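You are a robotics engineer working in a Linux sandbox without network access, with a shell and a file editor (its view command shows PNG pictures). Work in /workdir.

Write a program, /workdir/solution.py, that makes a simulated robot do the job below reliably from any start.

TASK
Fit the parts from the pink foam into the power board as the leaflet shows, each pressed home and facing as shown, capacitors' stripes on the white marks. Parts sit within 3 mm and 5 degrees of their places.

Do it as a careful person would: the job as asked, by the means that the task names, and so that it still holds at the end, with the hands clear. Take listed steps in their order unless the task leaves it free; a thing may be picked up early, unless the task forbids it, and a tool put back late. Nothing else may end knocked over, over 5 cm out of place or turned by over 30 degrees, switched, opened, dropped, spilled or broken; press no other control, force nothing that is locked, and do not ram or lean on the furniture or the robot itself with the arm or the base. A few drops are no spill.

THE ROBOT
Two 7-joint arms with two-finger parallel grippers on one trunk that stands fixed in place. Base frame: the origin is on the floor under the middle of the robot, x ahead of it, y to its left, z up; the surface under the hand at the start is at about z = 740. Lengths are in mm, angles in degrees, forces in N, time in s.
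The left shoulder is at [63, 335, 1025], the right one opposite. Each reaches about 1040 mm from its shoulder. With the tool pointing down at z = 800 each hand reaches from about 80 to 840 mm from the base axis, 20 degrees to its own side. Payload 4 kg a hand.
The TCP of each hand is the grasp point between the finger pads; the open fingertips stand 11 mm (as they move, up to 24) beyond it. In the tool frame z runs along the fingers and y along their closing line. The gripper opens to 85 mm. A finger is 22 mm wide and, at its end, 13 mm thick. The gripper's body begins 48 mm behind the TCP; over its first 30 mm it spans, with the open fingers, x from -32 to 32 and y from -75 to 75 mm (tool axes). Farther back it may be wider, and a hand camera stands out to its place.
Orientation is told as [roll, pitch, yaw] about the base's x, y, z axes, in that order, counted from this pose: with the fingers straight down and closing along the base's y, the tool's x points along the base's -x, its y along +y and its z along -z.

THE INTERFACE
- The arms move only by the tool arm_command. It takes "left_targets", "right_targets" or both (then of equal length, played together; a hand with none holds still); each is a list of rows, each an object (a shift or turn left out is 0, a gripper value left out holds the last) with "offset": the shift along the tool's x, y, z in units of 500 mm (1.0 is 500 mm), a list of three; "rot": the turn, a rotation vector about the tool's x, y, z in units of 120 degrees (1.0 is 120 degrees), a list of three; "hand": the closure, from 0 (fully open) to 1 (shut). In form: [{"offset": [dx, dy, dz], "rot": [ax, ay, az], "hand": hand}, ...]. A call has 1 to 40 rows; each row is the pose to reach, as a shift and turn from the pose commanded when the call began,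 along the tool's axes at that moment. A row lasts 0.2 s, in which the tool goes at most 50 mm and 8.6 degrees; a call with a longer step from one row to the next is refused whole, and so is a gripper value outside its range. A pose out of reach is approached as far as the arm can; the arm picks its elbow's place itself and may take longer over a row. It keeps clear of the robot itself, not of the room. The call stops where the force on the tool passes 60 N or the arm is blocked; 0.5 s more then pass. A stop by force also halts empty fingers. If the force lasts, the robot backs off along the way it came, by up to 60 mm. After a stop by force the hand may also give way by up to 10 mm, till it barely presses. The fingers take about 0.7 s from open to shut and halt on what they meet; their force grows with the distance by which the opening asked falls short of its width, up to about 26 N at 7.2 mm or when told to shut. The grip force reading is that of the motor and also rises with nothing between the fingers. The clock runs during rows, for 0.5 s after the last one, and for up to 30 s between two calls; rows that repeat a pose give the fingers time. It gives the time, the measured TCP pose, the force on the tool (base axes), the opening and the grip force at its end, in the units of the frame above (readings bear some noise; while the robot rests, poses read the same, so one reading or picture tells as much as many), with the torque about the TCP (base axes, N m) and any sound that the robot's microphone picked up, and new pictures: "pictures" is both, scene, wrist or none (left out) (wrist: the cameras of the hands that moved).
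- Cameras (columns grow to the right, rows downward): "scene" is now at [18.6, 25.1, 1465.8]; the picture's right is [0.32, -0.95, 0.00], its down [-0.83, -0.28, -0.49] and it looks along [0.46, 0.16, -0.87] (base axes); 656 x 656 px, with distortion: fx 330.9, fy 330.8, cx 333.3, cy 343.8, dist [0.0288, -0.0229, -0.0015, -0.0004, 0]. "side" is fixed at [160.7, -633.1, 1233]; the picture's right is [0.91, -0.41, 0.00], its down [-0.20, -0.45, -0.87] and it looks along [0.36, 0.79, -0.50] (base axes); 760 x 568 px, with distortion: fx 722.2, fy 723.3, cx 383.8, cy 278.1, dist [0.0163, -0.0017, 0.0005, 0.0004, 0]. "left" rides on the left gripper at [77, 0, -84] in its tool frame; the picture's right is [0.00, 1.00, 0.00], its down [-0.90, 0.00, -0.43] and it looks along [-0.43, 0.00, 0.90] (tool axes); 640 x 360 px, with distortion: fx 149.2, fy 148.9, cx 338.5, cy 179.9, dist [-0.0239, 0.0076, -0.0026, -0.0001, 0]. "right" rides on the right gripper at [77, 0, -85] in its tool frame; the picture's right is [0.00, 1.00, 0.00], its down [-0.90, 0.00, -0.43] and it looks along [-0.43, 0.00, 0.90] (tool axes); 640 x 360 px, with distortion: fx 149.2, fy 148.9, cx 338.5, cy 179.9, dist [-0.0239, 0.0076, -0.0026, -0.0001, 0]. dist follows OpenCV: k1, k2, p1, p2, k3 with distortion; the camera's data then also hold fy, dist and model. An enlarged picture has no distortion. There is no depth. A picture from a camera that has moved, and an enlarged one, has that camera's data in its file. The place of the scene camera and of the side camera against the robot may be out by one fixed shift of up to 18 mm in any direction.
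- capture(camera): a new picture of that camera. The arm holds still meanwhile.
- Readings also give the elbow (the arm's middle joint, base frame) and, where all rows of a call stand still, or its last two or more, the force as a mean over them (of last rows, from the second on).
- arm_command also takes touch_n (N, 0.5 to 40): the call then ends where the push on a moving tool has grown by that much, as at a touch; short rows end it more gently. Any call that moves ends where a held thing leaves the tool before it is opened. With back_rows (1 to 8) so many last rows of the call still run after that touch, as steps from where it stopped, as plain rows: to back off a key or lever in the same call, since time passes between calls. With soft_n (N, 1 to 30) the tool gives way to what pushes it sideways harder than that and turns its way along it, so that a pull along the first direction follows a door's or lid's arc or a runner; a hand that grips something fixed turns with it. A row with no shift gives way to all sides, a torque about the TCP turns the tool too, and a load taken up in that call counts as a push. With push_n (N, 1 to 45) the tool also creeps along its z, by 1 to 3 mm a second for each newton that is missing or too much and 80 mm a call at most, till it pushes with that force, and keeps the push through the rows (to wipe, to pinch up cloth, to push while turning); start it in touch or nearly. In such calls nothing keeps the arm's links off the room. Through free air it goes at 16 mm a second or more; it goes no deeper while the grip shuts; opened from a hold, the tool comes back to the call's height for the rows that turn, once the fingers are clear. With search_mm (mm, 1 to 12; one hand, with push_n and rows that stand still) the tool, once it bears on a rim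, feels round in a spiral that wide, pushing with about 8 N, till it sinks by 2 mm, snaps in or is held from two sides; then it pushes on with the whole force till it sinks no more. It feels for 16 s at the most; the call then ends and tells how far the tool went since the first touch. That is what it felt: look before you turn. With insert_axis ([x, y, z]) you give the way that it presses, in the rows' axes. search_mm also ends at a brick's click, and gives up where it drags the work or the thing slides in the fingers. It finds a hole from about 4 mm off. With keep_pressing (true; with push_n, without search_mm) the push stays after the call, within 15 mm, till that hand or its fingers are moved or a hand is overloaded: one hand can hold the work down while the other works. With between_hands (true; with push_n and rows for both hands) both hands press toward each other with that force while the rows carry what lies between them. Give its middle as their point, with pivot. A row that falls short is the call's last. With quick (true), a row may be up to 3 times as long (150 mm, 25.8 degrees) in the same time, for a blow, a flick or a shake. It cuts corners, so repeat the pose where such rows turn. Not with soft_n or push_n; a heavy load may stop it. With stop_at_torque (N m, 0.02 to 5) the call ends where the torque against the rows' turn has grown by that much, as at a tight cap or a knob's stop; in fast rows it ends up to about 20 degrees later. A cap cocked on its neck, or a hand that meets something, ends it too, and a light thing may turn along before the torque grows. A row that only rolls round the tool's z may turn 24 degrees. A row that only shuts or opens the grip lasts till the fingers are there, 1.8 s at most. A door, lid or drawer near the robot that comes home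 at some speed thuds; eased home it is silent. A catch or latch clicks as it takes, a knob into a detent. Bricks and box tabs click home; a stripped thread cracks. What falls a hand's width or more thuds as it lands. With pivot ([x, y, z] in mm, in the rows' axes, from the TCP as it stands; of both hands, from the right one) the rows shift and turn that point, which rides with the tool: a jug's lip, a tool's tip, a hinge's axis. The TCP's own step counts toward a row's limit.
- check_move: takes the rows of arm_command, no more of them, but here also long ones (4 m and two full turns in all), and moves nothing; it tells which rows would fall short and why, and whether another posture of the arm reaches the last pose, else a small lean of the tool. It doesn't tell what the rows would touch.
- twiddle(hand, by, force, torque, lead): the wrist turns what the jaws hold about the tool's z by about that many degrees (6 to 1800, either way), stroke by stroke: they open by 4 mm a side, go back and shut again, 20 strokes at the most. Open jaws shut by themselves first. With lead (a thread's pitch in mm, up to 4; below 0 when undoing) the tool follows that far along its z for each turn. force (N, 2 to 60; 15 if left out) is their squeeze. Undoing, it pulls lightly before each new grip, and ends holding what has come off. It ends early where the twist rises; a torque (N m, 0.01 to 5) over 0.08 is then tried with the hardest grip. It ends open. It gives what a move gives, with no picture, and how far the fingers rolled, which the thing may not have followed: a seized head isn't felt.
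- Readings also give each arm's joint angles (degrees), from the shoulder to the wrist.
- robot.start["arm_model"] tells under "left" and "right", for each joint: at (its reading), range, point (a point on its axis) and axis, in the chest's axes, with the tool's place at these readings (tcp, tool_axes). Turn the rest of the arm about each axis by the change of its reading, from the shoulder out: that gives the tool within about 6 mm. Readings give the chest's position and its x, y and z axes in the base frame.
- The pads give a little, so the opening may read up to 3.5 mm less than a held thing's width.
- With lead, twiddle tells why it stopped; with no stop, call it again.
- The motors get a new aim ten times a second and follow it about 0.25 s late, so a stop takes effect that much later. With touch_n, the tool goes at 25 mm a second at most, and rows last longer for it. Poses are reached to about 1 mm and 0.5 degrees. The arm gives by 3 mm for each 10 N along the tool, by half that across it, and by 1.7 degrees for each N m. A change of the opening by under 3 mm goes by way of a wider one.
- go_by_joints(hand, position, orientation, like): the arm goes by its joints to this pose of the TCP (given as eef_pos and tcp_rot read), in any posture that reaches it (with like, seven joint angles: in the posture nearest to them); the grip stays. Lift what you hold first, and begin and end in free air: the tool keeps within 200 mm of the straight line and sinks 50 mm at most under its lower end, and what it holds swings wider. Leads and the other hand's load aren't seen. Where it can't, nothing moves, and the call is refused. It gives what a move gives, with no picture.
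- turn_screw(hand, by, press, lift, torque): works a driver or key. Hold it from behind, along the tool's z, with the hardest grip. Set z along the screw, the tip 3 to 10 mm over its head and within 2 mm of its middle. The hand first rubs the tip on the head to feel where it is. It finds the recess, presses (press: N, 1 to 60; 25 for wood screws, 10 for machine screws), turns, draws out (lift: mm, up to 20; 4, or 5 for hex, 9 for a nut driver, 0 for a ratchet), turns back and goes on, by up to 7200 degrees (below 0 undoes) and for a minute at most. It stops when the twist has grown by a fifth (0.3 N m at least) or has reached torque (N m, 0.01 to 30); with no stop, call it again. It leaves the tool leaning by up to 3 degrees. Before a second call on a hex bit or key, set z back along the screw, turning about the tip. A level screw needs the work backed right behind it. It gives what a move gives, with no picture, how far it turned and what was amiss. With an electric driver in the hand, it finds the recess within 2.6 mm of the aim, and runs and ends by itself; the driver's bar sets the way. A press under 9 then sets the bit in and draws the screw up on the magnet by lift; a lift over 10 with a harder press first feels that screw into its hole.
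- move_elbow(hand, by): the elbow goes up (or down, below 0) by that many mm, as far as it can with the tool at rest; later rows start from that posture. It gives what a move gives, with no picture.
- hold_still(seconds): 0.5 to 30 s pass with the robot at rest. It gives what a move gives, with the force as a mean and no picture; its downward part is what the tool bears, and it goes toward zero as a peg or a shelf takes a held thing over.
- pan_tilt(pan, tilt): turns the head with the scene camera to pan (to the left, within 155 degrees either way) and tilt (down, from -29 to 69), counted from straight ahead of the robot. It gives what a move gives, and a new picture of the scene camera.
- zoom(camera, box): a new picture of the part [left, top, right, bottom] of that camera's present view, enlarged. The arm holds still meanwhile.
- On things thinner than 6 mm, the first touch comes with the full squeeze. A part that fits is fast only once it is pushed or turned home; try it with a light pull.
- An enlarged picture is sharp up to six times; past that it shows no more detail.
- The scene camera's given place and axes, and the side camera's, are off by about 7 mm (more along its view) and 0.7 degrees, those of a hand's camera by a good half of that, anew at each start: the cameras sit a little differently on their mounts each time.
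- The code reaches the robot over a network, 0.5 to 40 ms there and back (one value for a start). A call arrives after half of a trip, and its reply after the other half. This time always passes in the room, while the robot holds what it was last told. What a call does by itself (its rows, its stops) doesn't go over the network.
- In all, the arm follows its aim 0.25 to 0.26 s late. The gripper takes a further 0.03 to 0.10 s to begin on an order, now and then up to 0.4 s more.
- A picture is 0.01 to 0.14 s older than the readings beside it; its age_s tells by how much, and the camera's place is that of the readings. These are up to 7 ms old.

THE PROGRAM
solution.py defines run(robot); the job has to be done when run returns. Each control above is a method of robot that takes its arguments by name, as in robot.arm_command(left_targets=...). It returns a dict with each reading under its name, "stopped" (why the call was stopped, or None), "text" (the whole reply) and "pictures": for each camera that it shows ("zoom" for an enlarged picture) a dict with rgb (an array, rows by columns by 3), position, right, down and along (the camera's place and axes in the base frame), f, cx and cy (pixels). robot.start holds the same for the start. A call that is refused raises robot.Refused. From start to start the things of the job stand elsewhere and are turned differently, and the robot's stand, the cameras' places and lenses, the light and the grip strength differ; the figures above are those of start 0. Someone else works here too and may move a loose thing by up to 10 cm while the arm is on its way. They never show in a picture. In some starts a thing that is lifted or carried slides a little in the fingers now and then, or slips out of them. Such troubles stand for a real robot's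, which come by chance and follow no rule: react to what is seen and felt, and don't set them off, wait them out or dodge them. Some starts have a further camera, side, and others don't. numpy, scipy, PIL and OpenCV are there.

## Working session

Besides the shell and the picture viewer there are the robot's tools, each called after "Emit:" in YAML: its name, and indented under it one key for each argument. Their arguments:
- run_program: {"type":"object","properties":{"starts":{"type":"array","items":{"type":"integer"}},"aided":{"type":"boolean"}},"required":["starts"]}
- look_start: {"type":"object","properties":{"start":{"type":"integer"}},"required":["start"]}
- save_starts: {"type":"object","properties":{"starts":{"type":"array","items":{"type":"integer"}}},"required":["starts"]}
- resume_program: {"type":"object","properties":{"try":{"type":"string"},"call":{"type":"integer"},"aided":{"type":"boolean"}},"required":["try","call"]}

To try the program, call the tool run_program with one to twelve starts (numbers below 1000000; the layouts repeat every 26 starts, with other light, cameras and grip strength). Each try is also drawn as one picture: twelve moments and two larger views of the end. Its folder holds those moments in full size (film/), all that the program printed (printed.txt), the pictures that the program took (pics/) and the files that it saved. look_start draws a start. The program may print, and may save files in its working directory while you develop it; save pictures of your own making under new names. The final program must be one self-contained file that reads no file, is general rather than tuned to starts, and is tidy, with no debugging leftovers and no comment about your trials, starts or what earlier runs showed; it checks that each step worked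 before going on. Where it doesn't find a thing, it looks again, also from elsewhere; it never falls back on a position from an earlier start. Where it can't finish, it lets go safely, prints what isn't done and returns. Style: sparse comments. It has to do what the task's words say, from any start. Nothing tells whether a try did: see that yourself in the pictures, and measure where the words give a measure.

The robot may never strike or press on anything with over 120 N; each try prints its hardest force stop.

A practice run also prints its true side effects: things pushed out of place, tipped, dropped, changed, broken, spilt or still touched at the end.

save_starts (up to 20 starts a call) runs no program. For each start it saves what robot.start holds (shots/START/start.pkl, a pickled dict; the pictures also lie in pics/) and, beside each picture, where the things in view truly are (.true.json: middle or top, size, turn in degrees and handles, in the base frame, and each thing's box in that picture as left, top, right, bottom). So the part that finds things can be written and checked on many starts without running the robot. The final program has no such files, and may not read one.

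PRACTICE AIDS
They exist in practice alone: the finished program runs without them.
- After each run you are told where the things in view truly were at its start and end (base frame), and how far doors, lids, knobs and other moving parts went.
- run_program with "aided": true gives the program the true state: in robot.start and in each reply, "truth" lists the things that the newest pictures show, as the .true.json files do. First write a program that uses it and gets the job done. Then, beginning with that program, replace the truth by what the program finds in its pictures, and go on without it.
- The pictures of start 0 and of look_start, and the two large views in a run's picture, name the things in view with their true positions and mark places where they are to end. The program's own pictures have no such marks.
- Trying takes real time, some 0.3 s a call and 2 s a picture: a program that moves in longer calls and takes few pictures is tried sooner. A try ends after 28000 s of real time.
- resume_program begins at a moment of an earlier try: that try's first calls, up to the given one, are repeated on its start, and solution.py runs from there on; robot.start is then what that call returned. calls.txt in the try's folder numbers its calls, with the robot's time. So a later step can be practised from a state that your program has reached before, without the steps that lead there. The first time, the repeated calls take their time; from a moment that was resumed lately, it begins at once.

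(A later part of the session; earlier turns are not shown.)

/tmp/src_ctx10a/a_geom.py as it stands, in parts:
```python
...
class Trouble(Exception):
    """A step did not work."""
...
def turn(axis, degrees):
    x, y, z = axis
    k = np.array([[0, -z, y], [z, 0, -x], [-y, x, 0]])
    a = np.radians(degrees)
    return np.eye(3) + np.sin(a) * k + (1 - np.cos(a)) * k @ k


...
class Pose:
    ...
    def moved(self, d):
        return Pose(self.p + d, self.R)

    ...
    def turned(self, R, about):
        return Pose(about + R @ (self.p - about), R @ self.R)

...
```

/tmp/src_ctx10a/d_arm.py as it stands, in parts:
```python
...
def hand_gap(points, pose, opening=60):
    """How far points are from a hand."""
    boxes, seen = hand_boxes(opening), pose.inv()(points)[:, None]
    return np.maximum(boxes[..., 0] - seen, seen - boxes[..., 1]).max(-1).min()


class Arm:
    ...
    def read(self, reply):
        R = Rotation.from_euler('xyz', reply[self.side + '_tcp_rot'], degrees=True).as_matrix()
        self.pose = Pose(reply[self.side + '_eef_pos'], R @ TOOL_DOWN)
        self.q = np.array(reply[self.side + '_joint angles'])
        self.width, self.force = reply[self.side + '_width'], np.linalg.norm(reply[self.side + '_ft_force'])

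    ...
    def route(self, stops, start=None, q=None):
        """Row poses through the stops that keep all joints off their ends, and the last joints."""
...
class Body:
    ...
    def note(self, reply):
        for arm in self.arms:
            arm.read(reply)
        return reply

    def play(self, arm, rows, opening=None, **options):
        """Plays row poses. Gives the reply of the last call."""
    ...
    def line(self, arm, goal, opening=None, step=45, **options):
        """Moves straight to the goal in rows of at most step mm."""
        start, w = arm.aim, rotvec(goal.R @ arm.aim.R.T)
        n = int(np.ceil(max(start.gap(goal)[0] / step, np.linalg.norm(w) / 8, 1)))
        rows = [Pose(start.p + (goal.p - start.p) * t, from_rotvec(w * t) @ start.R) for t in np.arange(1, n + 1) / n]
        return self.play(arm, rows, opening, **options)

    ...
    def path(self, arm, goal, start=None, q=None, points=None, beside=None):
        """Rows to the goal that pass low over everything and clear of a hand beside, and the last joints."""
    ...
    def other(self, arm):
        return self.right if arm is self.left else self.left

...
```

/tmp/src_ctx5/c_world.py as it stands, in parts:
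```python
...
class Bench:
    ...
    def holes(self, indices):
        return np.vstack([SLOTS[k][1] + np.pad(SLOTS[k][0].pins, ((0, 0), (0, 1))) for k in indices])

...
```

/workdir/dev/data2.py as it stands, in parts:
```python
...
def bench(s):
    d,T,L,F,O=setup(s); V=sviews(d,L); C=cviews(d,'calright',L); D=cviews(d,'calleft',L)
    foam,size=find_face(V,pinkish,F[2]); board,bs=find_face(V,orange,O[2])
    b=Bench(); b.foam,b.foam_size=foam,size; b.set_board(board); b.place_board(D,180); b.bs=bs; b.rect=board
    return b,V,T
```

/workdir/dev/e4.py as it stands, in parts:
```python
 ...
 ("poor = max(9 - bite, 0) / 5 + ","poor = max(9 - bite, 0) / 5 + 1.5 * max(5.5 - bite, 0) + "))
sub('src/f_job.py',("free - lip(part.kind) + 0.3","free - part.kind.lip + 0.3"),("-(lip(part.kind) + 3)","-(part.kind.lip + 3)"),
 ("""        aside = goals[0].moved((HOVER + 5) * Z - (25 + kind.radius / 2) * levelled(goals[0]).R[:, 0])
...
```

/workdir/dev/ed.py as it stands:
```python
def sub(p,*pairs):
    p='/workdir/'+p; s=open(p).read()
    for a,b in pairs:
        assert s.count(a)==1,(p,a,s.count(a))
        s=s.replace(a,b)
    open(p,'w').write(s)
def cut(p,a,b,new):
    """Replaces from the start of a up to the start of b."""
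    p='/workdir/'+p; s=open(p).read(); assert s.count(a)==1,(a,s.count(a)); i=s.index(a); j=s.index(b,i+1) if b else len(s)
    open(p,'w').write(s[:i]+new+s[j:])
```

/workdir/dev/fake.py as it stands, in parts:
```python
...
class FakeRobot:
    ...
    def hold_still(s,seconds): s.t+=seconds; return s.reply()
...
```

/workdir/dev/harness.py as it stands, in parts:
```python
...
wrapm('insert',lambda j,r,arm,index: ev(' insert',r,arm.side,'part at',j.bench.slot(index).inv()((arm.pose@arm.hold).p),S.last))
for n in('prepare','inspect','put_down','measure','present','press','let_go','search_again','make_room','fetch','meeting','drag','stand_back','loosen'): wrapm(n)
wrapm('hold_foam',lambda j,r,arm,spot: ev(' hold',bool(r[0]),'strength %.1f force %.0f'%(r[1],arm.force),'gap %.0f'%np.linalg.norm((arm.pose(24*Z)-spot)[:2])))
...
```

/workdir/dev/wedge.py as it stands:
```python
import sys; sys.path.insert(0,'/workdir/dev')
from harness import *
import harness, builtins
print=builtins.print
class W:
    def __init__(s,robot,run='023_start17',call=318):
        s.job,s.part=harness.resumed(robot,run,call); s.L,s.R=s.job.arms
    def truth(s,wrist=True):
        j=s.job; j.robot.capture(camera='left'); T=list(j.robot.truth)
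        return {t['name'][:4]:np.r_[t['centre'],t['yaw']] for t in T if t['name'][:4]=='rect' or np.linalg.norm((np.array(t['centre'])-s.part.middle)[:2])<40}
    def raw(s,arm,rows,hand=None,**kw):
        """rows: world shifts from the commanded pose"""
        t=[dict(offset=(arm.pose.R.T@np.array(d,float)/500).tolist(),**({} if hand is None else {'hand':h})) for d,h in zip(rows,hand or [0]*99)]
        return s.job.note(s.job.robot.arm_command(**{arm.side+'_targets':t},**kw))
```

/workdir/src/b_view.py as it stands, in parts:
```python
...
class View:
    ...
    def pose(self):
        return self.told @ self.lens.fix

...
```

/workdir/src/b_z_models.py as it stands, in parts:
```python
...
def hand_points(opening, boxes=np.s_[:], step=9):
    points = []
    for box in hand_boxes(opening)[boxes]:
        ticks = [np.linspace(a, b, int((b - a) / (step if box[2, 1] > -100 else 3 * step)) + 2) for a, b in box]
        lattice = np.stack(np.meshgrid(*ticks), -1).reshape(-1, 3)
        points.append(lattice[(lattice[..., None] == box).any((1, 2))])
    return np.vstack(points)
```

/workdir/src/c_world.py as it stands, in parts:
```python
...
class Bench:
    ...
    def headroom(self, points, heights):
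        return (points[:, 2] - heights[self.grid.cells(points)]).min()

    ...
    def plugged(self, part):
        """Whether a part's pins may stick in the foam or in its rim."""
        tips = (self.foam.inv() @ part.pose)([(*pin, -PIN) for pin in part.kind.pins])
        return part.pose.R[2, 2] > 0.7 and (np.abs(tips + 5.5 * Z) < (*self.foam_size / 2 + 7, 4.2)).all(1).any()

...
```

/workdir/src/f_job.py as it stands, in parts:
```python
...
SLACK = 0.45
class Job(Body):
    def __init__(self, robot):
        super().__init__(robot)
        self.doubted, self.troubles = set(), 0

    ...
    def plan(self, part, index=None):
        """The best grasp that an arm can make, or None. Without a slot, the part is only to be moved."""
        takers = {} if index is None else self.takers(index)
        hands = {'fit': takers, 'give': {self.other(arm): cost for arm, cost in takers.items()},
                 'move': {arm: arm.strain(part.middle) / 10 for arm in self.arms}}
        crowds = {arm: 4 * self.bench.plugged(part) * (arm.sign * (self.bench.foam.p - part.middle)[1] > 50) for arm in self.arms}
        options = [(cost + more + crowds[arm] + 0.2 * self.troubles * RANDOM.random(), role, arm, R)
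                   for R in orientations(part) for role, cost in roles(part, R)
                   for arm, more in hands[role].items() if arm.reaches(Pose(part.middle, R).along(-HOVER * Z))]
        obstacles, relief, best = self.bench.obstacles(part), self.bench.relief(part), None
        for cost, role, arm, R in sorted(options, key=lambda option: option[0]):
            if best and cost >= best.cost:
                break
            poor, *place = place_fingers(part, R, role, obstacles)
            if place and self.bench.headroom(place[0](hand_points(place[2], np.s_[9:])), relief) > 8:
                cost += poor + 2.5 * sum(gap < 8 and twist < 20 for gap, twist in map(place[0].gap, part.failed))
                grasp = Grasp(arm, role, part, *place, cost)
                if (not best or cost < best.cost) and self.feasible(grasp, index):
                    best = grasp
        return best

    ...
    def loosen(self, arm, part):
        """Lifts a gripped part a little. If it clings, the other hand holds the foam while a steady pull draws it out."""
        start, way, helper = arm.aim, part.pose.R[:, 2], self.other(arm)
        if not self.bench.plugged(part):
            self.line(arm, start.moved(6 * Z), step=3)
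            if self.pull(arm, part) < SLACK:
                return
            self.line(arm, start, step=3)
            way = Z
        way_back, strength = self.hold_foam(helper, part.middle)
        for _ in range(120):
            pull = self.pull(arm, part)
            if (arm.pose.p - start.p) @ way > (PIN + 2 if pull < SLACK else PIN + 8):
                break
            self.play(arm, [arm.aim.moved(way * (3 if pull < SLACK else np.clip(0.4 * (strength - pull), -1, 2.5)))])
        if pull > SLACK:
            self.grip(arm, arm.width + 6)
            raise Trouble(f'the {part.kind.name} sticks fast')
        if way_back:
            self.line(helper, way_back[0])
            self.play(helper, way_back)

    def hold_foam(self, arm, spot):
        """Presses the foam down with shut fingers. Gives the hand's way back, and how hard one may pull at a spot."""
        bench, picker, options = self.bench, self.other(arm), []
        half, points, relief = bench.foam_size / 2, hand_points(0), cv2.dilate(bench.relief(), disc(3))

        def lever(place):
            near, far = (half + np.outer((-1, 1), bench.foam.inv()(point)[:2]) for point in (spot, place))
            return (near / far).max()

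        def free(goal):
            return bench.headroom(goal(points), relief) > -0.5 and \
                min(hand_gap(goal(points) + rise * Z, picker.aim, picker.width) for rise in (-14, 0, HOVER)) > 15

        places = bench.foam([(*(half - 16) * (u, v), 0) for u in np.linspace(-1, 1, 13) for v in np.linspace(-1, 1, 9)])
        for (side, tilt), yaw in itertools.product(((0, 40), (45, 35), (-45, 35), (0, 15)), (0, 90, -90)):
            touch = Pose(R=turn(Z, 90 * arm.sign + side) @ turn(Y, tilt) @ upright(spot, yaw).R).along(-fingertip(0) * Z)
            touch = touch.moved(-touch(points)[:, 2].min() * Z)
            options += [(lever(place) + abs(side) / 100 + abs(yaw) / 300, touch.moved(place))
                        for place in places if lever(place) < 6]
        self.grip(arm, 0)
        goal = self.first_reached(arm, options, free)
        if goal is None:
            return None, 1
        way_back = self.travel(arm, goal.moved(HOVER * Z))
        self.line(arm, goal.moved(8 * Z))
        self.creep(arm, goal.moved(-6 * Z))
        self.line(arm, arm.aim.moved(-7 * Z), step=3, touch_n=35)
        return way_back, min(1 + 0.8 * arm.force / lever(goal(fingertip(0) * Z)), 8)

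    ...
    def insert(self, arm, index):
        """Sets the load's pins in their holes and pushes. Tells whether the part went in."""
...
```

Emit:
resume_program:
  try: "023_start17"
  call: 318
  aided: true

```text
start 17: the program crashed; ended at 413 s after 23 calls; force stops 0; side effects: pb tray is still touched; pb mains0 is still touched; picture: runs/033_start17/film.png
truly, at the start (base frame, mm): bare power board middle [417.0, 298.0, 755.0], turned -90.0 degrees; mains connector middle [277.0, -125.0, 745.0], turned -44.0 degrees; output connector middle [542.0, -167.0, 745.0], turned 74.0 degrees; mains capacitor middle [403.0, 37.0, 759.0], turned -81.0 degrees; mains capacitor middle [589.0, -214.0, 745.0], turned -98.0 degrees; film capacitor middle [288.0, -67.0, 744.0], turned 136.0 degrees; relay middle [476.0, 91.0, 747.0], turned 126.0 degrees; rectifier middle [443.0, -45.0, 760.0], turned -90.0 degrees; electrolytic capacitor middle [541.0, 105.0, 747.0], turned -78.0 degrees; electrolytic capacitor middle [279.0, 70.0, 747.0], turned 74.0 degrees; electrolytic capacitor middle [575.0, 9.0, 748.0], turned 89.0 degrees; electrolytic capacitor middle [444.0, -248.0, 748.0], turned -93.0 degrees; electrolytic capacitor middle [586.0, 114.0, 748.0], turned 18.0 degrees; line choke middle [575.0, -62.0, 749.0], turned 151.0 degrees; line choke middle [303.0, -13.0, 749.0], turned -87.0 degrees; standby transformer middle [262.0, 145.0, 751.0], turned 119.0 degrees
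truly, at the end (base frame, mm): bare power board middle [417.0, 298.0, 755.0], turned -90.0 degrees; mains connector middle [355.0, 401.0, 773.0], turned -90.0 degrees; output connector middle [437.0, 194.0, 773.0], turned -90.0 degrees; mains capacitor middle [407.0, 40.0, 763.0], turned -79.0 degrees; mains capacitor middle [589.0, -214.0, 745.0], turned -98.0 degrees; film capacitor middle [397.0, 348.0, 775.0], turned 90.0 degrees; relay middle [476.0, 91.0, 747.0], turned 126.0 degrees; rectifier middle [442.0, -42.0, 760.0], turned -89.0 degrees; electrolytic capacitor middle [541.0, 105.0, 747.0], turned -78.0 degrees; electrolytic capacitor middle [279.0, 70.0, 747.0], turned 74.0 degrees; electrolytic capacitor middle [575.0, 9.0, 748.0], turned 89.0 degrees; electrolytic capacitor middle [444.0, -248.0, 748.0], turned -93.0 degrees; electrolytic capacitor middle [586.0, 114.0, 748.0], turned 18.0 degrees; line choke middle [575.0, -62.0, 749.0], turned 151.0 degrees; line choke middle [303.0, -13.0, 749.0], turned -87.0 degrees; standby transformer middle [262.0, 145.0, 751.0], turned 119.0 degrees
grip [402.1  37.7 785.1] w 11.1 3 R 31 [402.  39. 759. -80.] rel [-38.6  81.7  -1. ] 9.0
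5 [0.03, -0.42, 0.02] [-0.6, 0.8, 3.5] [403.9  38.3 785.8] w 11.1 4 R 30 [402.  39. 759. -81.] rel [-38.6  81.7  -1. ] 8.0
10 [-0.01, -0.42, 0.01] [-1.0, 0.4, 6.8] [406.3  38.4 785.6] w 11.9 7 R 28 [402.  39. 759. -80.] rel [-38.6  81.7  -1. ] 9.0
15 [0.01, -0.36, -0.02] [-2.9, 2.3, 9.8] [408.6  39.  785.5] w 12.6 10 R 30 [402.  39. 760. -80.] rel [-38.6  81.7   0. ] 9.0
20 [-0.14, -0.16, -0.04] [-2.6, -0.9, 13.5] [411.5  40.1 786. ] w 12.6 14 R 29 [403.  39. 761. -80.] rel [-37.6  81.7   1. ] 9.0
25 [-0.14, 0.21, -0.04] [1.4, 1.7, 20.4] [417.9  41.1 786.6] w 11.3 21 R 29 [406.  40. 763. -80.] rel [-34.6  82.6   3. ] 9.0
30 [-0.3, 0.02, 0.06] [10.4, -1.8, 21.3] [419.3  42.1 785.7] w 11.3 24 R 28 [407.  40. 763. -79.] rel [-33.6  82.6   3. ] 10.0
35 [-0.29, -0.05, -0.06] [12.8, -2.5, 20.2] [419.4  42.3 785.5] w 11.3 24 R 29 [407.  40. 763. -79.] rel [-33.6  82.6   3. ] 10.0
Traceback (most recent call last):
  File "solution.py", line 15, in run
    r=job.play(L,[goal]*10,touch_n=35); show(a,r['left_wrist_torque'],r['left_ft_force'])
  File "/workdir/src/d_arm.py", line 157, in play
    reply = self.note(self.robot.arm_command(**{arm.side + '_targets': targets}, **options))
                      ~~~~~~~~~~~~~~~~~~~~~~^^^^^^^^^^^^^^^^^^^^^^^^^^^^^^^^^^^^^^^^^^^^^^^
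  File "/workdir/dev/spy.py", line 12, in call
    try: r=fn(**kw)
           ~~^^^^^^
Refused: row 1 steps farther than a row can; nothing moved
```

```bash
cd /workdir; cp -r src /tmp/src_ctx11a; cat > /tmp/e1.py <<'E'
from ed import *
sub('src/f_job.py',
("self.doubted, self.troubles = set(), 0","self.doubted, self.stubborn, self.troubles = set(), set(), 0"),
("""        crowds = {arm: 4 * self.bench.plugged(part) * (arm.sign * (self.bench.foam.p - part.middle)[1] > 50) for arm in self.arms}
        options = [(cost + more + crowds[arm] + 0.2 * self.troubles * RANDOM.random(), role, arm, R)
""","""        plugged, inward = self.bench.plugged(part), (self.bench.foam.p - part.middle)[1]
        clumsy = lambda arm, R: plugged * (4 * (arm.sign * inward > 50) +
                                           6 * (part.kind in self.stubborn) * abs(R[:, 1] @ part.pose.R[:, 0]))
        options = [(cost + more + clumsy(arm, R) + 0.2 * self.troubles * RANDOM.random(), role, arm, R)
"""),
("""        for _ in range(120):
            pull = self.pull(arm, part)
            if (arm.pose.p - start.p) @ way > (PIN + 2 if pull < SLACK else PIN + 8):
                break
""","""        if part.kind in self.stubborn:
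            self.pry(arm, part)
        self.stubborn.add(part.kind)
        slides, rise = 0, np.inf
        for _ in range(120):
            pull = self.pull(arm, part)
            before, rise = rise, (arm.pose.p - start.p) @ way
            slides += pull > SLACK and rise > before + 2
            if slides > 1 or rise > (PIN + 2 if pull < SLACK else PIN + 8):
                break
"""),
("""            raise Trouble(f'the {part.kind.name} sticks fast')
""","""            raise Trouble(f'the {part.kind.name} sticks fast')
        self.stubborn.remove(part.kind)
"""),
("""    def hold_foam(self, arm, spot):""","""    def pry(self, arm, part):
        \"\"\"Tips a gripped part over a bottom edge to draw its pins, and rights it above their holes.\"\"\"
        start, points, relief = arm.aim, hand_points(arm.width), self.bench.relief(part)
        across, foot = start.R[:, 1], part.pose.p
        swings = [[start.turned(turn(start.R[:, 0], side * lean), foot + side * arm.width / 2 * across)
                   for lean in np.linspace(0, 25, 40)] for side in (1, -1)]
        room = lambda rows: bool(arm.route(rows[-1:])[0]) and min(
            self.bench.headroom(rows[-1](points), relief) + 10, hand_gap(rows[-1](points), self.other(arm).aim, 0))
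        rows = max(swings, key=room)
        if room(rows) > 8:
            self.play(arm, rows, touch_n=20)
            self.line(arm, arm.aim.moved(4 * Z), step=1, touch_n=35)
            self.line(arm, start.moved((PIN + 1) * Z), step=1, touch_n=20)

    def hold_foam(self, arm, spot):"""),
)
sub('dev/harness.py',("'stand_back','loosen')","'stand_back','loosen','pry')"))
E
dev/py /tmp/e1.py; cat > solution.py <<'E'
import sys; sys.path.insert(0,'/workdir/dev')
import harness
harness.SECONDS=1200; harness.TROUBLES=6; harness.LIMIT=3; harness.FIRST={17:[1],43:[1],69:[1]}
run=harness.run
E
```

```text
(no output)
```

Emit:
run_program:
  starts: [17,43,69]
  aided: true

```text
start 17: the program ran to its end; ended at 574 s after 408 calls; force stops 0; side effects: none; picture: runs/034_start17/film.png
truly, at the start (base frame, mm): bare power board middle [417.0, 298.0, 755.0], turned -90.0 degrees; mains connector middle [277.0, -125.0, 745.0], turned -44.0 degrees; output connector middle [542.0, -167.0, 745.0], turned 74.0 degrees; mains capacitor middle [403.0, 37.0, 759.0], turned -81.0 degrees; mains capacitor middle [589.0, -214.0, 745.0], turned -98.0 degrees; film capacitor middle [288.0, -67.0, 744.0], turned 136.0 degrees; relay middle [476.0, 91.0, 747.0], turned 126.0 degrees; rectifier middle [443.0, -45.0, 760.0], turned -90.0 degrees; electrolytic capacitor middle [541.0, 105.0, 747.0], turned -78.0 degrees; electrolytic capacitor middle [279.0, 70.0, 747.0], turned 74.0 degrees; electrolytic capacitor middle [575.0, 9.0, 748.0], turned 89.0 degrees; electrolytic capacitor middle [444.0, -248.0, 748.0], turned -93.0 degrees; electrolytic capacitor middle [586.0, 114.0, 748.0], turned 18.0 degrees; line choke middle [575.0, -62.0, 749.0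], turned 151.0 degrees; line choke middle [303.0, -13.0, 749.0], turned -87.0 degrees; standby transformer middle [262.0, 145.0, 751.0], turned 119.0 degrees
truly, at the end (base frame, mm): bare power board middle [417.0, 298.0, 755.0], turned -90.0 degrees; mains connector middle [277.0, -125.0, 745.0], turned -44.0 degrees; output connector middle [542.0, -167.0, 745.0], turned 74.0 degrees; mains capacitor middle [437.0, 396.0, 776.0], turned -90.0 degrees; mains capacitor middle [355.0, 362.0, 776.0], turned 90.0 degrees; film capacitor middle [397.0, 348.0, 775.0], turned 90.0 degrees; relay middle [476.0, 91.0, 747.0], turned 126.0 degrees; rectifier middle [447.0, -46.0, 760.0], turned -92.0 degrees; electrolytic capacitor middle [541.0, 105.0, 747.0], turned -78.0 degrees; electrolytic capacitor middle [279.0, 70.0, 747.0], turned 74.0 degrees; electrolytic capacitor middle [575.0, 9.0, 748.0], turned 89.0 degrees; electrolytic capacitor middle [444.0, -248.0, 748.0], turned -93.0 degrees; electrolytic capacitor middle [586.0, 114.0, 748.0], turned 18.0 degrees; line choke middle [579.0, -64.0, 749.0], turned 152.0 degrees; line choke middle [303.0, -13.0, 749.0], turned -87.0 degrees; standby transformer middle [262.0, 145.0, 751.0], turned 119.0 degrees

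start 43: the program ran to its end; ended at 662 s after 474 calls; force stops 0; side effects: none; picture: runs/034_start43/film.png
truly, at the start (base frame, mm): bare power board middle [417.0, 298.0, 755.0], turned -90.0 degrees; mains connector middle [277.0, -125.0, 745.0], turned -44.0 degrees; output connector middle [542.0, -167.0, 745.0], turned 74.0 degrees; mains capacitor middle [403.0, 37.0, 759.0], turned -81.0 degrees; mains capacitor middle [589.0, -214.0, 745.0], turned -98.0 degrees; film capacitor middle [288.0, -67.0, 744.0], turned 136.0 degrees; relay middle [476.0, 91.0, 747.0], turned 126.0 degrees; rectifier middle [443.0, -45.0, 760.0], turned -90.0 degrees; electrolytic capacitor middle [541.0, 105.0, 747.0], turned -78.0 degrees; electrolytic capacitor middle [279.0, 70.0, 747.0], turned 74.0 degrees; electrolytic capacitor middle [575.0, 9.0, 748.0], turned 89.0 degrees; electrolytic capacitor middle [444.0, -248.0, 748.0], turned -93.0 degrees; electrolytic capacitor middle [586.0, 114.0, 748.0], turned 18.0 degrees; line choke middle [575.0, -62.0, 749.0], turned 151.0 degrees; line choke middle [303.0, -13.0, 749.0], turned -87.0 degrees; standby transformer middle [262.0, 145.0, 751.0], turned 119.0 degrees
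truly, at the end (base frame, mm): bare power board middle [417.0, 298.0, 755.0], turned -90.0 degrees; mains connector middle [277.0, -125.0, 745.0], turned -44.0 degrees; output connector middle [542.0, -167.0, 745.0], turned 74.0 degrees; mains capacitor middle [402.0, 43.0, 759.0], turned -83.0 degrees; mains capacitor middle [355.0, 362.0, 776.0], turned 90.0 degrees; film capacitor middle [397.0, 348.0, 775.0], turned 90.0 degrees; relay middle [476.0, 91.0, 747.0], turned 126.0 degrees; rectifier middle [433.0, -44.0, 760.0], turned -96.0 degrees; electrolytic capacitor middle [541.0, 105.0, 747.0], turned -78.0 degrees; electrolytic capacitor middle [279.0, 70.0, 747.0], turned 74.0 degrees; electrolytic capacitor middle [575.0, 9.0, 748.0], turned 89.0 degrees; electrolytic capacitor middle [444.0, -248.0, 748.0], turned -93.0 degrees; electrolytic capacitor middle [586.0, 114.0, 748.0], turned 18.0 degrees; line choke middle [575.0, -62.0, 749.0], turned 151.0 degrees; line choke middle [298.0, -13.0, 749.0], turned -96.0 degrees; standby transformer middle [262.0, 145.0, 751.0], turned 119.0 degrees

start 69: the program ran to its end; ended at 573 s after 396 calls; force stops 0; side effects: none; picture: runs/034_start69/film.png
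truly, at the start (base frame, mm): bare power board middle [417.0, 298.0, 755.0], turned -90.0 degrees; mains connector middle [277.0, -125.0, 745.0], turned -44.0 degrees; output connector middle [542.0, -167.0, 745.0], turned 74.0 degrees; mains capacitor middle [403.0, 37.0, 759.0], turned -81.0 degrees; mains capacitor middle [589.0, -214.0, 745.0], turned -98.0 degrees; film capacitor middle [288.0, -67.0, 744.0], turned 136.0 degrees; relay middle [476.0, 91.0, 747.0], turned 126.0 degrees; rectifier middle [443.0, -45.0, 760.0], turned -90.0 degrees; electrolytic capacitor middle [541.0, 105.0, 747.0], turned -78.0 degrees; electrolytic capacitor middle [279.0, 70.0, 747.0], turned 74.0 degrees; electrolytic capacitor middle [575.0, 9.0, 748.0], turned 89.0 degrees; electrolytic capacitor middle [444.0, -248.0, 748.0], turned -93.0 degrees; electrolytic capacitor middle [586.0, 114.0, 748.0], turned 18.0 degrees; line choke middle [575.0, -62.0, 749.0], turned 151.0 degrees; line choke middle [303.0, -13.0, 749.0], turned -87.0 degrees; standby transformer middle [262.0, 145.0, 751.0], turned 119.0 degrees
truly, at the end (base frame, mm): bare power board middle [417.0, 298.0, 755.0], turned -90.0 degrees; mains connector middle [277.0, -125.0, 745.0], turned -44.0 degrees; output connector middle [542.0, -167.0, 745.0], turned 74.0 degrees; mains capacitor middle [437.0, 395.0, 776.0], turned -90.0 degrees; mains capacitor middle [355.0, 362.0, 776.0], turned 90.0 degrees; film capacitor middle [397.0, 348.0, 775.0], turned 90.0 degrees; relay middle [476.0, 91.0, 747.0], turned 126.0 degrees; rectifier middle [448.0, -37.0, 760.0], turned -90.0 degrees; electrolytic capacitor middle [541.0, 105.0, 747.0], turned -78.0 degrees; electrolytic capacitor middle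 [279.0, 70.0, 747.0], turned 74.0 degrees; electrolytic capacitor middle [575.0, 9.0, 748.0], turned 89.0 degrees; electrolytic capacitor middle [444.0, -248.0, 748.0], turned -93.0 degrees; electrolytic capacitor middle [586.0, 114.0, 748.0], turned 18.0 degrees; line choke middle [575.0, -62.0, 749.0], turned 151.0 degrees; line choke middle [303.0, -13.0, 749.0], turned -87.0 degrees; standby transformer middle [262.0, 145.0, 751.0], turned 119.0 degrees
```

```bash
cd /workdir; for s in 17 43 69; do echo "== $s"; grep " pull \| hold [TF]\|plan\|TROUB" runs/034_start$s/events.txt | awk '/pull/{printf " %s@%s/%s",$4,$6,$8; next} {printf "\n%s",substr($0,1,110)}' | tail -n +4| cut -c1-260; echo; done; grep -n " pry " runs/034_start43/log.txt | cut -c1-200 | head -20
```

```text
== 17
#174 plan CX fit left cost 0.0 tilt 1 w 22.0/32 at [403.3  36.7 783.8]
#188  hold True strength 8.0 force 17 gap 87 -0.05@784.0/21.9 0.19@787.7/21.9 1.77@790.9/21.9 -2.49@794.9/0.0
#196 TROUBLE in loosen Trouble the right arm was held up: stopped in row 1 (left hand): the held thing left th
#210 plan CX fit left cost 0.0 tilt 0 w 22.0/32 at [421.6  38.9 784. ]
#225  hold True strength 7.2 force 14 gap 117 -0.98@784.0/21.7 0.86@787.5/21.7 0.64@789.8/22.0
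#231 TROUBLE in loosen Trouble the mains capacitor sticks fast
#243 plan CX fit left cost 0.2 tilt 1 w 11.0/21 at [418.7  39.3 784. ]
#260  hold True strength 8.0 force 16 gap 118 -0.61@792.4/0.0 -0.30@794.7/0.0
#269 TROUBLE in pick Trouble a part slipped out of the fingers
#324 plan CX fit left cost 0.2 tilt 1 w 22.0/32 at [415.2  38.7 783.7]
#337  hold True strength 7.5 force 12 gap 72 -2.35@784.9/22.1 0.76@787.3/22.1 1.61@789.9/22.1
#343 TROUBLE in loosen Trouble the mains capacitor sticks fast
#355 plan CX fit left cost 0.4 tilt 0 w 11.0/21 at [410.7  37.9 784.1]
#370  hold True strength 7.9 force 14 gap 92 -2.53@791.1/11.5 -0.12@793.3/11.5

== 43
#182 plan CX fit left cost 0.0 tilt 1 w 11.0/21 at [403.2  36.9 783.5]
#194  hold True strength 8.0 force 17 gap 89 -0.06@782.8/11.4 2.18@786.0/11.0 3.14@787.9/11.0 2.95@789.4/10.8 3.14@790.9/11.3 -2.97@794.7/0.0
#206 TROUBLE in loosen Trouble the right arm was held up: stopped in row 1 (left hand): the held thing left th
#220 plan CX fit left cost 0.1 tilt 1 w 11.0/21 at [402.3  45.7 783.4]
#235  hold True strength 8.0 force 15 gap 76 -0.55@783.3/11.0 1.59@785.9/11.0 2.35@787.6/11.0 2.99@789.8/11.0
#243 TROUBLE in loosen Trouble the mains capacitor sticks fast
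#255 plan CX fit left cost 0.1 tilt 0 w 11.0/21 at [401.2  49.1 783.5]
#268  hold True strength 5.5 force 11 gap 118 -1.17@794.3/0.0
#275 TROUBLE in pick Trouble a part slipped out of the fingers
#324 plan CX fit left cost 0.1 tilt 1 w 11.0/21 at [411.4  39.2 783.7]
#341  hold True strength 8.0 force 17 gap 117 -0.49@783.4/10.9 0.73@785.1/10.9 2.21@787.6/10.9 2.65@790.3/11.4
#349 TROUBLE in loosen Trouble the mains capacitor sticks fast
#361 plan CX fit left cost 0.8 tilt 1 w 11.0/21 at [411.1  41.5 783.7]
#374  hold True strength 7.1 force 16 gap 144 -1.71@794.3/0.0
#381 TROUBLE in pick Trouble a part slipped out of the fingers
#397 plan CX fit left cost 0.1 tilt 1 w 22.0/32 at [408.   43.1 783.1]
#414  hold True strength 8.0 force 13 gap 75 -0.96@782.6/22.2 0.63@786.0/22.2 0.99@789.0/22.2
#420 TROUBLE in loosen Trouble the mains capacitor sticks fast

== 69
#125 TROUBLE in pick Trouble the mains capacitor has moved
#134 plan CX fit left cost 0.1 tilt 1 w 22.0/32 at [403.3  37.  783.6]
#146  hold True strength 8.0 force 18 gap 90 -0.17@784.1/22.3 2.40@787.0/22.3 2.31@789.2/22.3
#152 TROUBLE in loosen Trouble the mains capacitor sticks fast
#167 plan CX fit left cost 0.1 tilt 1 w 11.0/21 at [404.9  37.  783.8]
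#183  hold True strength 8.0 force 16 gap 108 -0.01@792.3/11.3
#191 TROUBLE in present Trouble a part slipped out of the fingers
#245 plan CX move left cost 3.3 tilt 1 w 22.0/32 at [ 610.2 -136.7  766.3] -0.10@772.5/22.1
#274 plan CX give right cost 1.4 tilt 2 w 22.0/32 at [403.6 -86.3 779.7] -0.02@786.2/21.8
#320 plan CX fit left cost 0.7 tilt 4 w 11.0/21 at [407.3  40.6 789.2]
#335  hold True strength 7.5 force 17 gap 137 -0.11@789.5/11.2 8.32@789.8/11.2 8.05@790.1/11.2 5.87@790.4/11.2 5.09@790.6/11.2 8.33@790.8/11.2 7.79@791.2/10.6 7.41@791.4/10.6 6.75@791.7/10.6 6.92@791.9/10.6 6.94@792.1/10.6 6.36@792.3/10.6 3.92@794.2/10.6 -0.07
```

```bash
cd /workdir; dev/f 034 43 264 275 190; dev/f 034 43 371 379 190; dev/f 034 17 256 265 190; dev/f 034 17 367 377 190;  dev/f 034 69 181 191 190
```

```text
-- 43
#264 t=364.6 R1 [478.8 -559.9 971.2] [-0.3 -0.2 -38.0] F[0.32 0.06 0.1] w0.1 
#265 t=368.9 R13 [404.2 -84.6 821.0] [39.6 0.2 0.0] F[0.2 -0.5 -0.5] w0.1 
#266 t=369.6 R1 [404.4 -84.1 782.6] [39.7 0.2 -0.1] F[-0.2 -0.2 -1.1] w0.1 
#267 t=370.7 R5 [405.3 -84.6 782.0] [39.5 0.1 -0.1] F[0.6 0.8 0.1] w0.1 {'touch_n': 5} STOP 3 (right hand): touch
>> creep hold_foam short 11.6 err [1.6 1. 11.5]
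#268 t=371.9 R3 [404.6 -84.0 779.6] [39.3 -0.3 0.1] F[0.4 2.9 10.3] w0.1 {'touch_n': 35}
>> hold True strength 5.5 force 11 gap 118
#269 t=380.4 L40 [389.7 45.2 791.2] [-25.9 0.3 100.4] F[-0.5 -1.6 15.2] w2.2 {'touch_n': 20}
#270 t=381.3 L4 [392.5 45.6 795.4] [-26.5 0.5 100.7] F[1.7 0.4 2.3] w0.0 {'touch_n': 35} STOP 2 (left hand): the held thing left the tool; the commanded pose is now the measured one
#271 t=383.4 L12 [397.6 46.8 794.8] [-12.9 0.4 100.8] F[0.5 1.2 5.1] w0.0 {'touch_n': 20} STOP 8 (left hand): touch
#272 hold t=385.9 
>> pull CX -1.17 z 794.3 w 0.0 other 1
#273 t=386.6 R1 [403.6 -86.7 822.1] [39.8 -0.1 -0.2] F[1.2 -0.1 0.3] w0.1 
#274 t=390.1 R14 [479.9 -560.2 970.6] [0.2 0.1 -38.1] F[-0.7 -0.3 0.5] w0.1 
#275 t=390.8 L1 [397.1 47.3 818.4] [-13.0 0.5 100.8] F[0.1 -0.1 -0.6] w0.0 
>> TROUBLE in pick Trouble a part slipped out of the fingers
-- 43
#371 t=514.4 R12 [454.2 -108.9 820.2] [-0.5 39.8 -90.3] F[-0.6 0.0 -0.9] w0.1 
#372 t=515.1 R1 [456.8 -111.9 786.1] [-0.2 40.1 -90.1] F[1.0 -0.8 0.4] w0.1 
#373 t=516.8 R5 [456.5 -111.7 778.3] [-0.2 40.0 -90.1] F[0.3 -0.1 1.2] w0.1 {'touch_n': 5} STOP 5 (right hand): touch
>> creep hold_foam short 5.6 err [-0.7 0.4 5.6]
#374 t=517.9 R3 [456.4 -111.4 778.1] [0.0 40.3 -89.8] F[-1.2 -1.4 16.3] w0.1 {'touch_n': 35}
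>> hold True strength 7.1 force 16 gap 144
#375 t=526.5 L40 [424.6 42.5 787.2] [24.8 0.9 95.8] F[-0.9 -0.1 4.2] w12.6 {'touch_n': 20}
#376 t=528.0 L4 [425.1 41.5 794.2] [25.1 0.8 95.9] F[1.5 0.0 0.2] w0.0 {'touch_n': 35} STOP 4 (left hand): the held thing left the tool; the commanded pose is now the measured one
#377 t=529.8 L15 [421.7 40.5 795.9] [18.5 0.6 95.6] F[0.5 -0.7 1.3] w0.0 {'touch_n': 20} STOP 6 (left hand): touch
#378 hold t=532.3 
>> pull CX -1.71 z 794.3 w 0.0 other 1
#379 t=533.2 R2 [456.7 -112.8 824.8] [0.3 39.8 -89.7] F[0.2 0.2 -0.5] w0.1 
-- 17
#256 t=335.6 R1 [479.9 -557.9 971.0] [-0.1 0.1 -121.0] F[0.2 0.35 -0.08] w0.1 
#257 t=339.0 R13 [463.7 -86.1 826.1] [0.1 40.0 -90.2] F[-0.1 -0.5 0.2] w0.1 
#258 t=339.7 R1 [466.0 -85.7 788.0] [0.2 40.1 -89.8] F[-0.7 0.0 -0.1] w0.1 
#259 t=341.4 R5 [464.4 -85.5 778.4] [0.2 40.0 -89.9] F[0.4 -0.1 2.1] w0.1 {'touch_n': 5} STOP 5 (right hand): touch
>> creep hold_foam short 5.5 err [0.4 0.1 5.5]
#260 t=342.5 R3 [464.7 -85.3 778.2] [0.3 40.4 -89.6] F[-1.4 0.4 15.9] w0.1 {'touch_n': 35}
>> hold True strength 8.0 force 16 gap 118
#261 t=351.1 L40 [431.8 40.5 788.3] [-23.1 -0.4 -83.6] F[-3.4 1.7 7.0] w12.4 {'touch_n': 20}
#262 t=352.4 L4 [431.7 40.6 788.3] [-23.1 -0.5 -83.6] F[-2.5 0.5 -1.3] w12.4 {'touch_n': 35}
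#263 t=353.5 L14 [432.8 39.6 792.4] [-20.7 -0.4 -83.1] F[-0.3 -0.4 0.0] w0.0 {'touch_n': 20} STOP 4 (left hand): the held thing left the tool; the commanded pose is now the measured one
#264 hold t=356.0 
>> pull CX -0.61 z 792.4 w 0.0 other 1
#265 t=356.7 L1 [432.8 39.9 794.8] [-20.7 -0.5 -83.1] F[-0.1 -0.3 -0.5] w0.0 
-- 17
#367 t=502.1 R13 [386.5 -68.4 820.8] [39.6 0.0 0.1] F[0.3 0.3 0.3] w0.0 
#368 t=502.9 R1 [387.1 -67.2 781.3] [39.7 0.1 0.1] F[0.2 0.5 0.0] w0.0 
#369 t=504.1 R4 [388.7 -67.7 776.6] [39.6 0.0 0.1] F[0.1 -0.5 0.6] w0.0 {'touch_n': 5} STOP 4 (right hand): touch
>> creep hold_foam short 5.9 err [0. -1.4 5.9]
#370 t=505.2 R3 [389.6 -67.5 776.6] [40.1 -0.2 0.0] F[-0.1 -1.4 13.6] w0.0 {'touch_n': 35}
>> hold True strength 7.9 force 14 gap 92
#371 t=513.7 L40 [424.8 39.5 788.3] [-24.7 -0.9 -82.9] F[1.6 -0.6 7.0] w11.5 {'touch_n': 20}
#372 t=515.0 L4 [423.7 40.3 788.1] [-24.8 -0.7 -82.9] F[0.5 0.0 1.4] w11.5 {'touch_n': 35}
#373 t=518.3 L14 [411.2 36.6 791.1] [0.3 -0.6 -83.2] F[-0.2 0.1 1.9] w11.5 {'touch_n': 20}
#374 hold t=520.8 
>> pull CX -2.53 z 791.1 w 11.5 other 14
#375 t=521.5 L1 [411.1 36.8 793.2] [0.2 -0.5 -83.2] F[-0.1 0.3 -0.7] w11.5 
#376 hold t=524.0 
>> pull CX -0.12 z 793.3 w 11.5 other 13
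#377 t=525.1 R2 [390.2 -66.5 814.2] [40.0 0.0 -0.2] F[0.2 -1.0 -1.5] w0.0 
-- 69
#181 t=262.5 R1 [421.4 -85.1 785.1] [0.0 39.9 -90.0] F[0.0 1.1 0.0] w0.0 
#182 t=264.1 R5 [423.1 -84.8 778.2] [0.0 39.9 -90.1] F[0.0 -0.4 0.2] w0.0 {'touch_n': 5} STOP 5 (right hand): touch
>> creep hold_foam short 5.4 err [0.1 -0.2 5.4]
#183 t=265.3 R3 [423.1 -84.9 778.0] [0.3 40.2 -89.7] F[-0.8 -2.5 16.1] w0.0 {'touch_n': 35}
>> hold True strength 8.0 force 16 gap 108
#184 t=273.8 L40 [417.1 38.6 786.4] [-23.7 0.2 -81.1] F[-4.3 2.3 4.9] w12.7 {'touch_n': 20}
#185 t=275.1 L4 [417.2 38.7 786.9] [-23.7 0.1 -81.1] F[-2.8 -1.2 -3.1] w12.7 {'touch_n': 35}
#186 t=278.4 L14 [406.3 37.2 791.7] [1.3 -0.3 -80.9] F[-0.3 -0.3 -1.3] w11.3 {'touch_n': 20}
#187 hold t=281.0 
>> pull CX -0.01 z 792.3 w 11.3 other 15
#188 t=281.9 R2 [422.6 -83.4 817.3] [-0.5 39.5 -90.5] F[0.2 -0.5 0.5] w0.0 
#189 t=286.0 R14 [483.5 -560.2 970.1] [-0.2 0.1 -35.7] F[0.2 -0.2 -0.2] w0.0 
#190 t=286.7 L1 [406.3 37.6 820.1] [1.0 0.2 -80.8] F[0.0 -0.4 -1.5] w11.3 
>> held left w 11.3 at [0.3 0. 30.8] z [-0. -0. -10.]
#191 t=288.0 L20 [406.0 29.6 820.4] [0.9 0.2 -88.5] F[-0.1 0.2 -0.7] w0.1 STOP 3 (left hand): the held thing left the tool; the commanded pose is now the measured one
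>> TROUBLE in present Trouble a part slipped out of the fingers
```

```bash
cd /workdir; cat > /tmp/e1.py <<'E'
from ed import *
cut('src/f_job.py','    def pry(self, arm, part):','    def hold_foam(self, arm, spot):','''    def pry(self, arm, part):
        """Tips a gripped part over a bottom edge, step by step as it follows. That draws pins that no pull can."""
        start, width, relief = arm.aim, arm.width, self.bench.relief(part)
        points = hand_points(width)

        def tipped(lean):
            edge = part.pose.p + np.sign(lean) * width / 2 * start.R[:, 1]
            return start.turned(turn(start.R[:, 0], lean), edge).moved(-4 * Z)

        def room(pose):
            gaps = self.bench.headroom(pose(points), relief) + 15, hand_gap(pose(points), self.other(arm).aim, 0)
            return min(gaps) if arm.route([pose])[0] else 0

        most = max(25, -25, key=lambda lean: room(tipped(lean)))
        for lean in np.linspace(0, most, 6)[1:] if room(tipped(most)) > 8 else ():
            self.line(arm, tipped(lean), step=2, touch_n=25)
            for _ in range(5):
                self.note(self.robot.hold_still(seconds=2))
                if arm.width < width + 1:
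                    break
            if arm.force > 30 or arm.width < width - 2:
                break
        self.line(arm, arm.aim.moved((arm.pose.p - arm.aim.p)[2] * Z), step=2, touch_n=40)

''')
E
dev/py /tmp/e1.py; grep -n "def pry" -A28 src/f_job.py | tail -6; cat > solution.py <<'E'
import sys; sys.path.insert(0,'/workdir/dev')
from wedge import *
def run(robot):
    s=int(os.getcwd().split('start')[-1]); call=int(open('/tmp/call%d'%s).read())
    w=W(robot,'034_start%d'%s,call); job,L,R=w.job,w.L,w.R
    def show(*a):
        t=w.truth(); c,b=t['main'],t['rect']
        print(*a,L.pose.p,'w',L.width,'%.0f R %.0f'%(L.force,R.force),c,'rel',turn(Z,-b[3]-90)@(c-b)[:3],c[3]-b[3])
    show('start'); job.pry(L,w.part); show('pried')
    for k in range(3):
        job.play(L,[L.aim.moved(3*Z)],touch_n=20); show(round(job.pull(L,w.part),2))
E
echo 268 > /tmp/call43; echo 260 > /tmp/call17; echo 183 > /tmp/call69
```

```text
313-
314-    def hold_foam(self, arm, spot):
315-        """Presses the foam down with shut fingers. Gives the hand's way back, and how hard one may pull at a spot."""
316-        bench, picker, options = self.bench, self.other(arm), []
317-        half, points, relief = bench.foam_size / 2, hand_points(0), cv2.dilate(bench.relief(), disc(3))
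318-
```

Emit:
resume_program:
  try: "034_start43"
  call: 268
  aided: true

```text
start 43: the program ran to its end; ended at 396 s after 22 calls; force stops 2, the hardest at 89 N; side effects: none; picture: runs/035_start43/film.png
truly, at the start (base frame, mm): bare power board middle [417.0, 298.0, 755.0], turned -90.0 degrees; mains connector middle [277.0, -125.0, 745.0], turned -44.0 degrees; output connector middle [542.0, -167.0, 745.0], turned 74.0 degrees; mains capacitor middle [403.0, 37.0, 759.0], turned -81.0 degrees; mains capacitor middle [589.0, -214.0, 745.0], turned -98.0 degrees; film capacitor middle [288.0, -67.0, 744.0], turned 136.0 degrees; relay middle [476.0, 91.0, 747.0], turned 126.0 degrees; rectifier middle [443.0, -45.0, 760.0], turned -90.0 degrees; electrolytic capacitor middle [541.0, 105.0, 747.0], turned -78.0 degrees; electrolytic capacitor middle [279.0, 70.0, 747.0], turned 74.0 degrees; electrolytic capacitor middle [575.0, 9.0, 748.0], turned 89.0 degrees; electrolytic capacitor middle [444.0, -248.0, 748.0], turned -93.0 degrees; electrolytic capacitor middle [586.0, 114.0, 748.0], turned 18.0 degrees; line choke middle [575.0, -62.0, 749.0], turned 151.0 degrees; line choke middle [303.0, -13.0, 749.0], turned -87.0 degrees; standby transformer middle [262.0, 145.0, 751.0], turned 119.0 degrees
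truly, at the end (base frame, mm): bare power board middle [417.0, 298.0, 755.0], turned -90.0 degrees; mains connector middle [277.0, -125.0, 745.0], turned -44.0 degrees; output connector middle [542.0, -167.0, 745.0], turned 74.0 degrees; mains capacitor middle [417.0, 27.0, 759.0], turned -83.0 degrees; mains capacitor middle [355.0, 362.0, 776.0], turned 90.0 degrees; film capacitor middle [397.0, 348.0, 775.0], turned 90.0 degrees; relay middle [476.0, 91.0, 747.0], turned 126.0 degrees; rectifier middle [453.0, -56.0, 760.0], turned -92.0 degrees; electrolytic capacitor middle [541.0, 105.0, 747.0], turned -78.0 degrees; electrolytic capacitor middle [279.0, 70.0, 747.0], turned 74.0 degrees; electrolytic capacitor middle [575.0, 9.0, 748.0], turned 89.0 degrees; electrolytic capacitor middle [444.0, -248.0, 748.0], turned -93.0 degrees; electrolytic capacitor middle [586.0, 114.0, 748.0], turned 18.0 degrees; line choke middle [580.0, -65.0, 749.0], turned 154.0 degrees; line choke middle [303.0, -13.0, 749.0], turned -87.0 degrees; standby transformer middle [262.0, 145.0, 751.0], turned 119.0 degrees
start [401.9  50.5 786.4] w 0.2 0 R 1 [417.  27. 759. -83.] rel [-38.9  81.7  -1. ] 9.0
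pried [388.3  49.3 780.9] w 0.2 1 R 1 [417.  27. 759. -83.] rel [-38.9  81.7  -1. ] 9.0
0.07 [387.3  48.9 784.4] w 0.2 1 R 1 [417.  27. 759. -83.] rel [-38.9  81.7  -1. ] 9.0
-0.08 [387.9  48.8 787.5] w 0.2 1 R 1 [417.  27. 759. -83.] rel [-38.9  81.7  -1. ] 9.0
-0.01 [388.   48.7 789.4] w 0.2 0 R 1 [417.  27. 759. -83.] rel [-38.9  81.7  -1. ] 9.0
```

```bash
cd /workdir; grep "^#" runs/035_start43/log.txt | cut -c1-150 | head -40
```

```text
#1 capt t= rt=1   taken
#2 arm_ t=369.1 rt=3  L3 [398.9, 50.0, 782.8] [-4.6, 0.9, 100.6] F[-0.1, -0.2, -0.6] w0.2 q[ 15  45 -40 110  50  41  -7] {'touch_n': 25} stops so far:
#3 hold t=371.6 rt=5   stops so far: 2, the hardest at 89 N
#4 arm_ t=372.5 rt=5  L2 [395.5, 50.4, 781.9] [-9.8, 1.2, 100.6] F[-0.8, 0.5, -0.4] w0.2 q[ 21  42 -34 114  57  36 -17] {'touch_n': 25} stops so far: 
#5 hold t=375.0 rt=8   stops so far: 2, the hardest at 89 N
#6 arm_ t=375.9 rt=9  L2 [392.9, 49.5, 781.5] [-14.5, 1.0, 100.6] F[-0.4, 1.1, -0.6] w0.2 q[ 28  40 -29 117  63  35 -26] {'touch_n': 25} stops so far:
#7 hold t=378.5 rt=12   stops so far: 2, the hardest at 89 N
#8 arm_ t=379.4 rt=13  L2 [390.7, 49.0, 782.1] [-19.6, 1.1, 100.8] F[0.8, -0.1, 0.2] w0.2 q[ 35  39 -24 120  71  34 -38] {'touch_n': 25} stops so far:
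#9 hold t=381.9 rt=15   stops so far: 2, the hardest at 89 N
#10 arm_ t=382.8 rt=16  L2 [388.5, 49.2, 780.8] [-24.7, 1.0, 100.7] F[0.5, 0.3, 0.0] w0.2 q[ 42  40 -20 122  80  35 -50] {'touch_n': 25} stops so far:
#11 hold t=385.4 rt=18   stops so far: 2, the hardest at 89 N
#12 arm_ t=386.1 rt=19  L1 [388.3, 49.3, 780.9] [-24.7, 1.0, 100.6] F[0.0, -0.1, -0.6] w0.2 q[ 42  40 -20 122  79  35 -50] {'touch_n': 40} stops so fa
#13 capt t= rt=21   taken
#14 arm_ t=386.8 rt=22  L1 [387.4, 49.0, 784.4] [-24.7, 1.1, 100.6] F[0.7, -0.1, 0.9] w0.2 q[ 42  39 -20 123  79  36 -50] {'touch_n': 20} stops so far
#15 hold t=389.4 rt=24   stops so far: 2, the hardest at 89 N
#16 capt t= rt=25   taken
#17 arm_ t=390.1 rt=26  L1 [387.9, 48.9, 787.7] [-24.7, 1.1, 100.7] F[-0.7, 0.1, 0.3] w0.2 q[ 41  39 -20 122  78  36 -48] {'touch_n': 20} stops so far
#18 hold t=392.6 rt=28   stops so far: 2, the hardest at 89 N
#19 capt t= rt=30   taken
#20 arm_ t=393.4 rt=31  L1 [388.0, 48.7, 789.5] [-24.7, 1.1, 100.6] F[0.7, 0.5, 0.9] w0.2 q[ 41  38 -21 122  77  36 -48] {'touch_n': 20} stops so far:
#21 hold t=395.9 rt=33   stops so far: 2, the hardest at 89 N
#22 capt t= rt=34   taken
```

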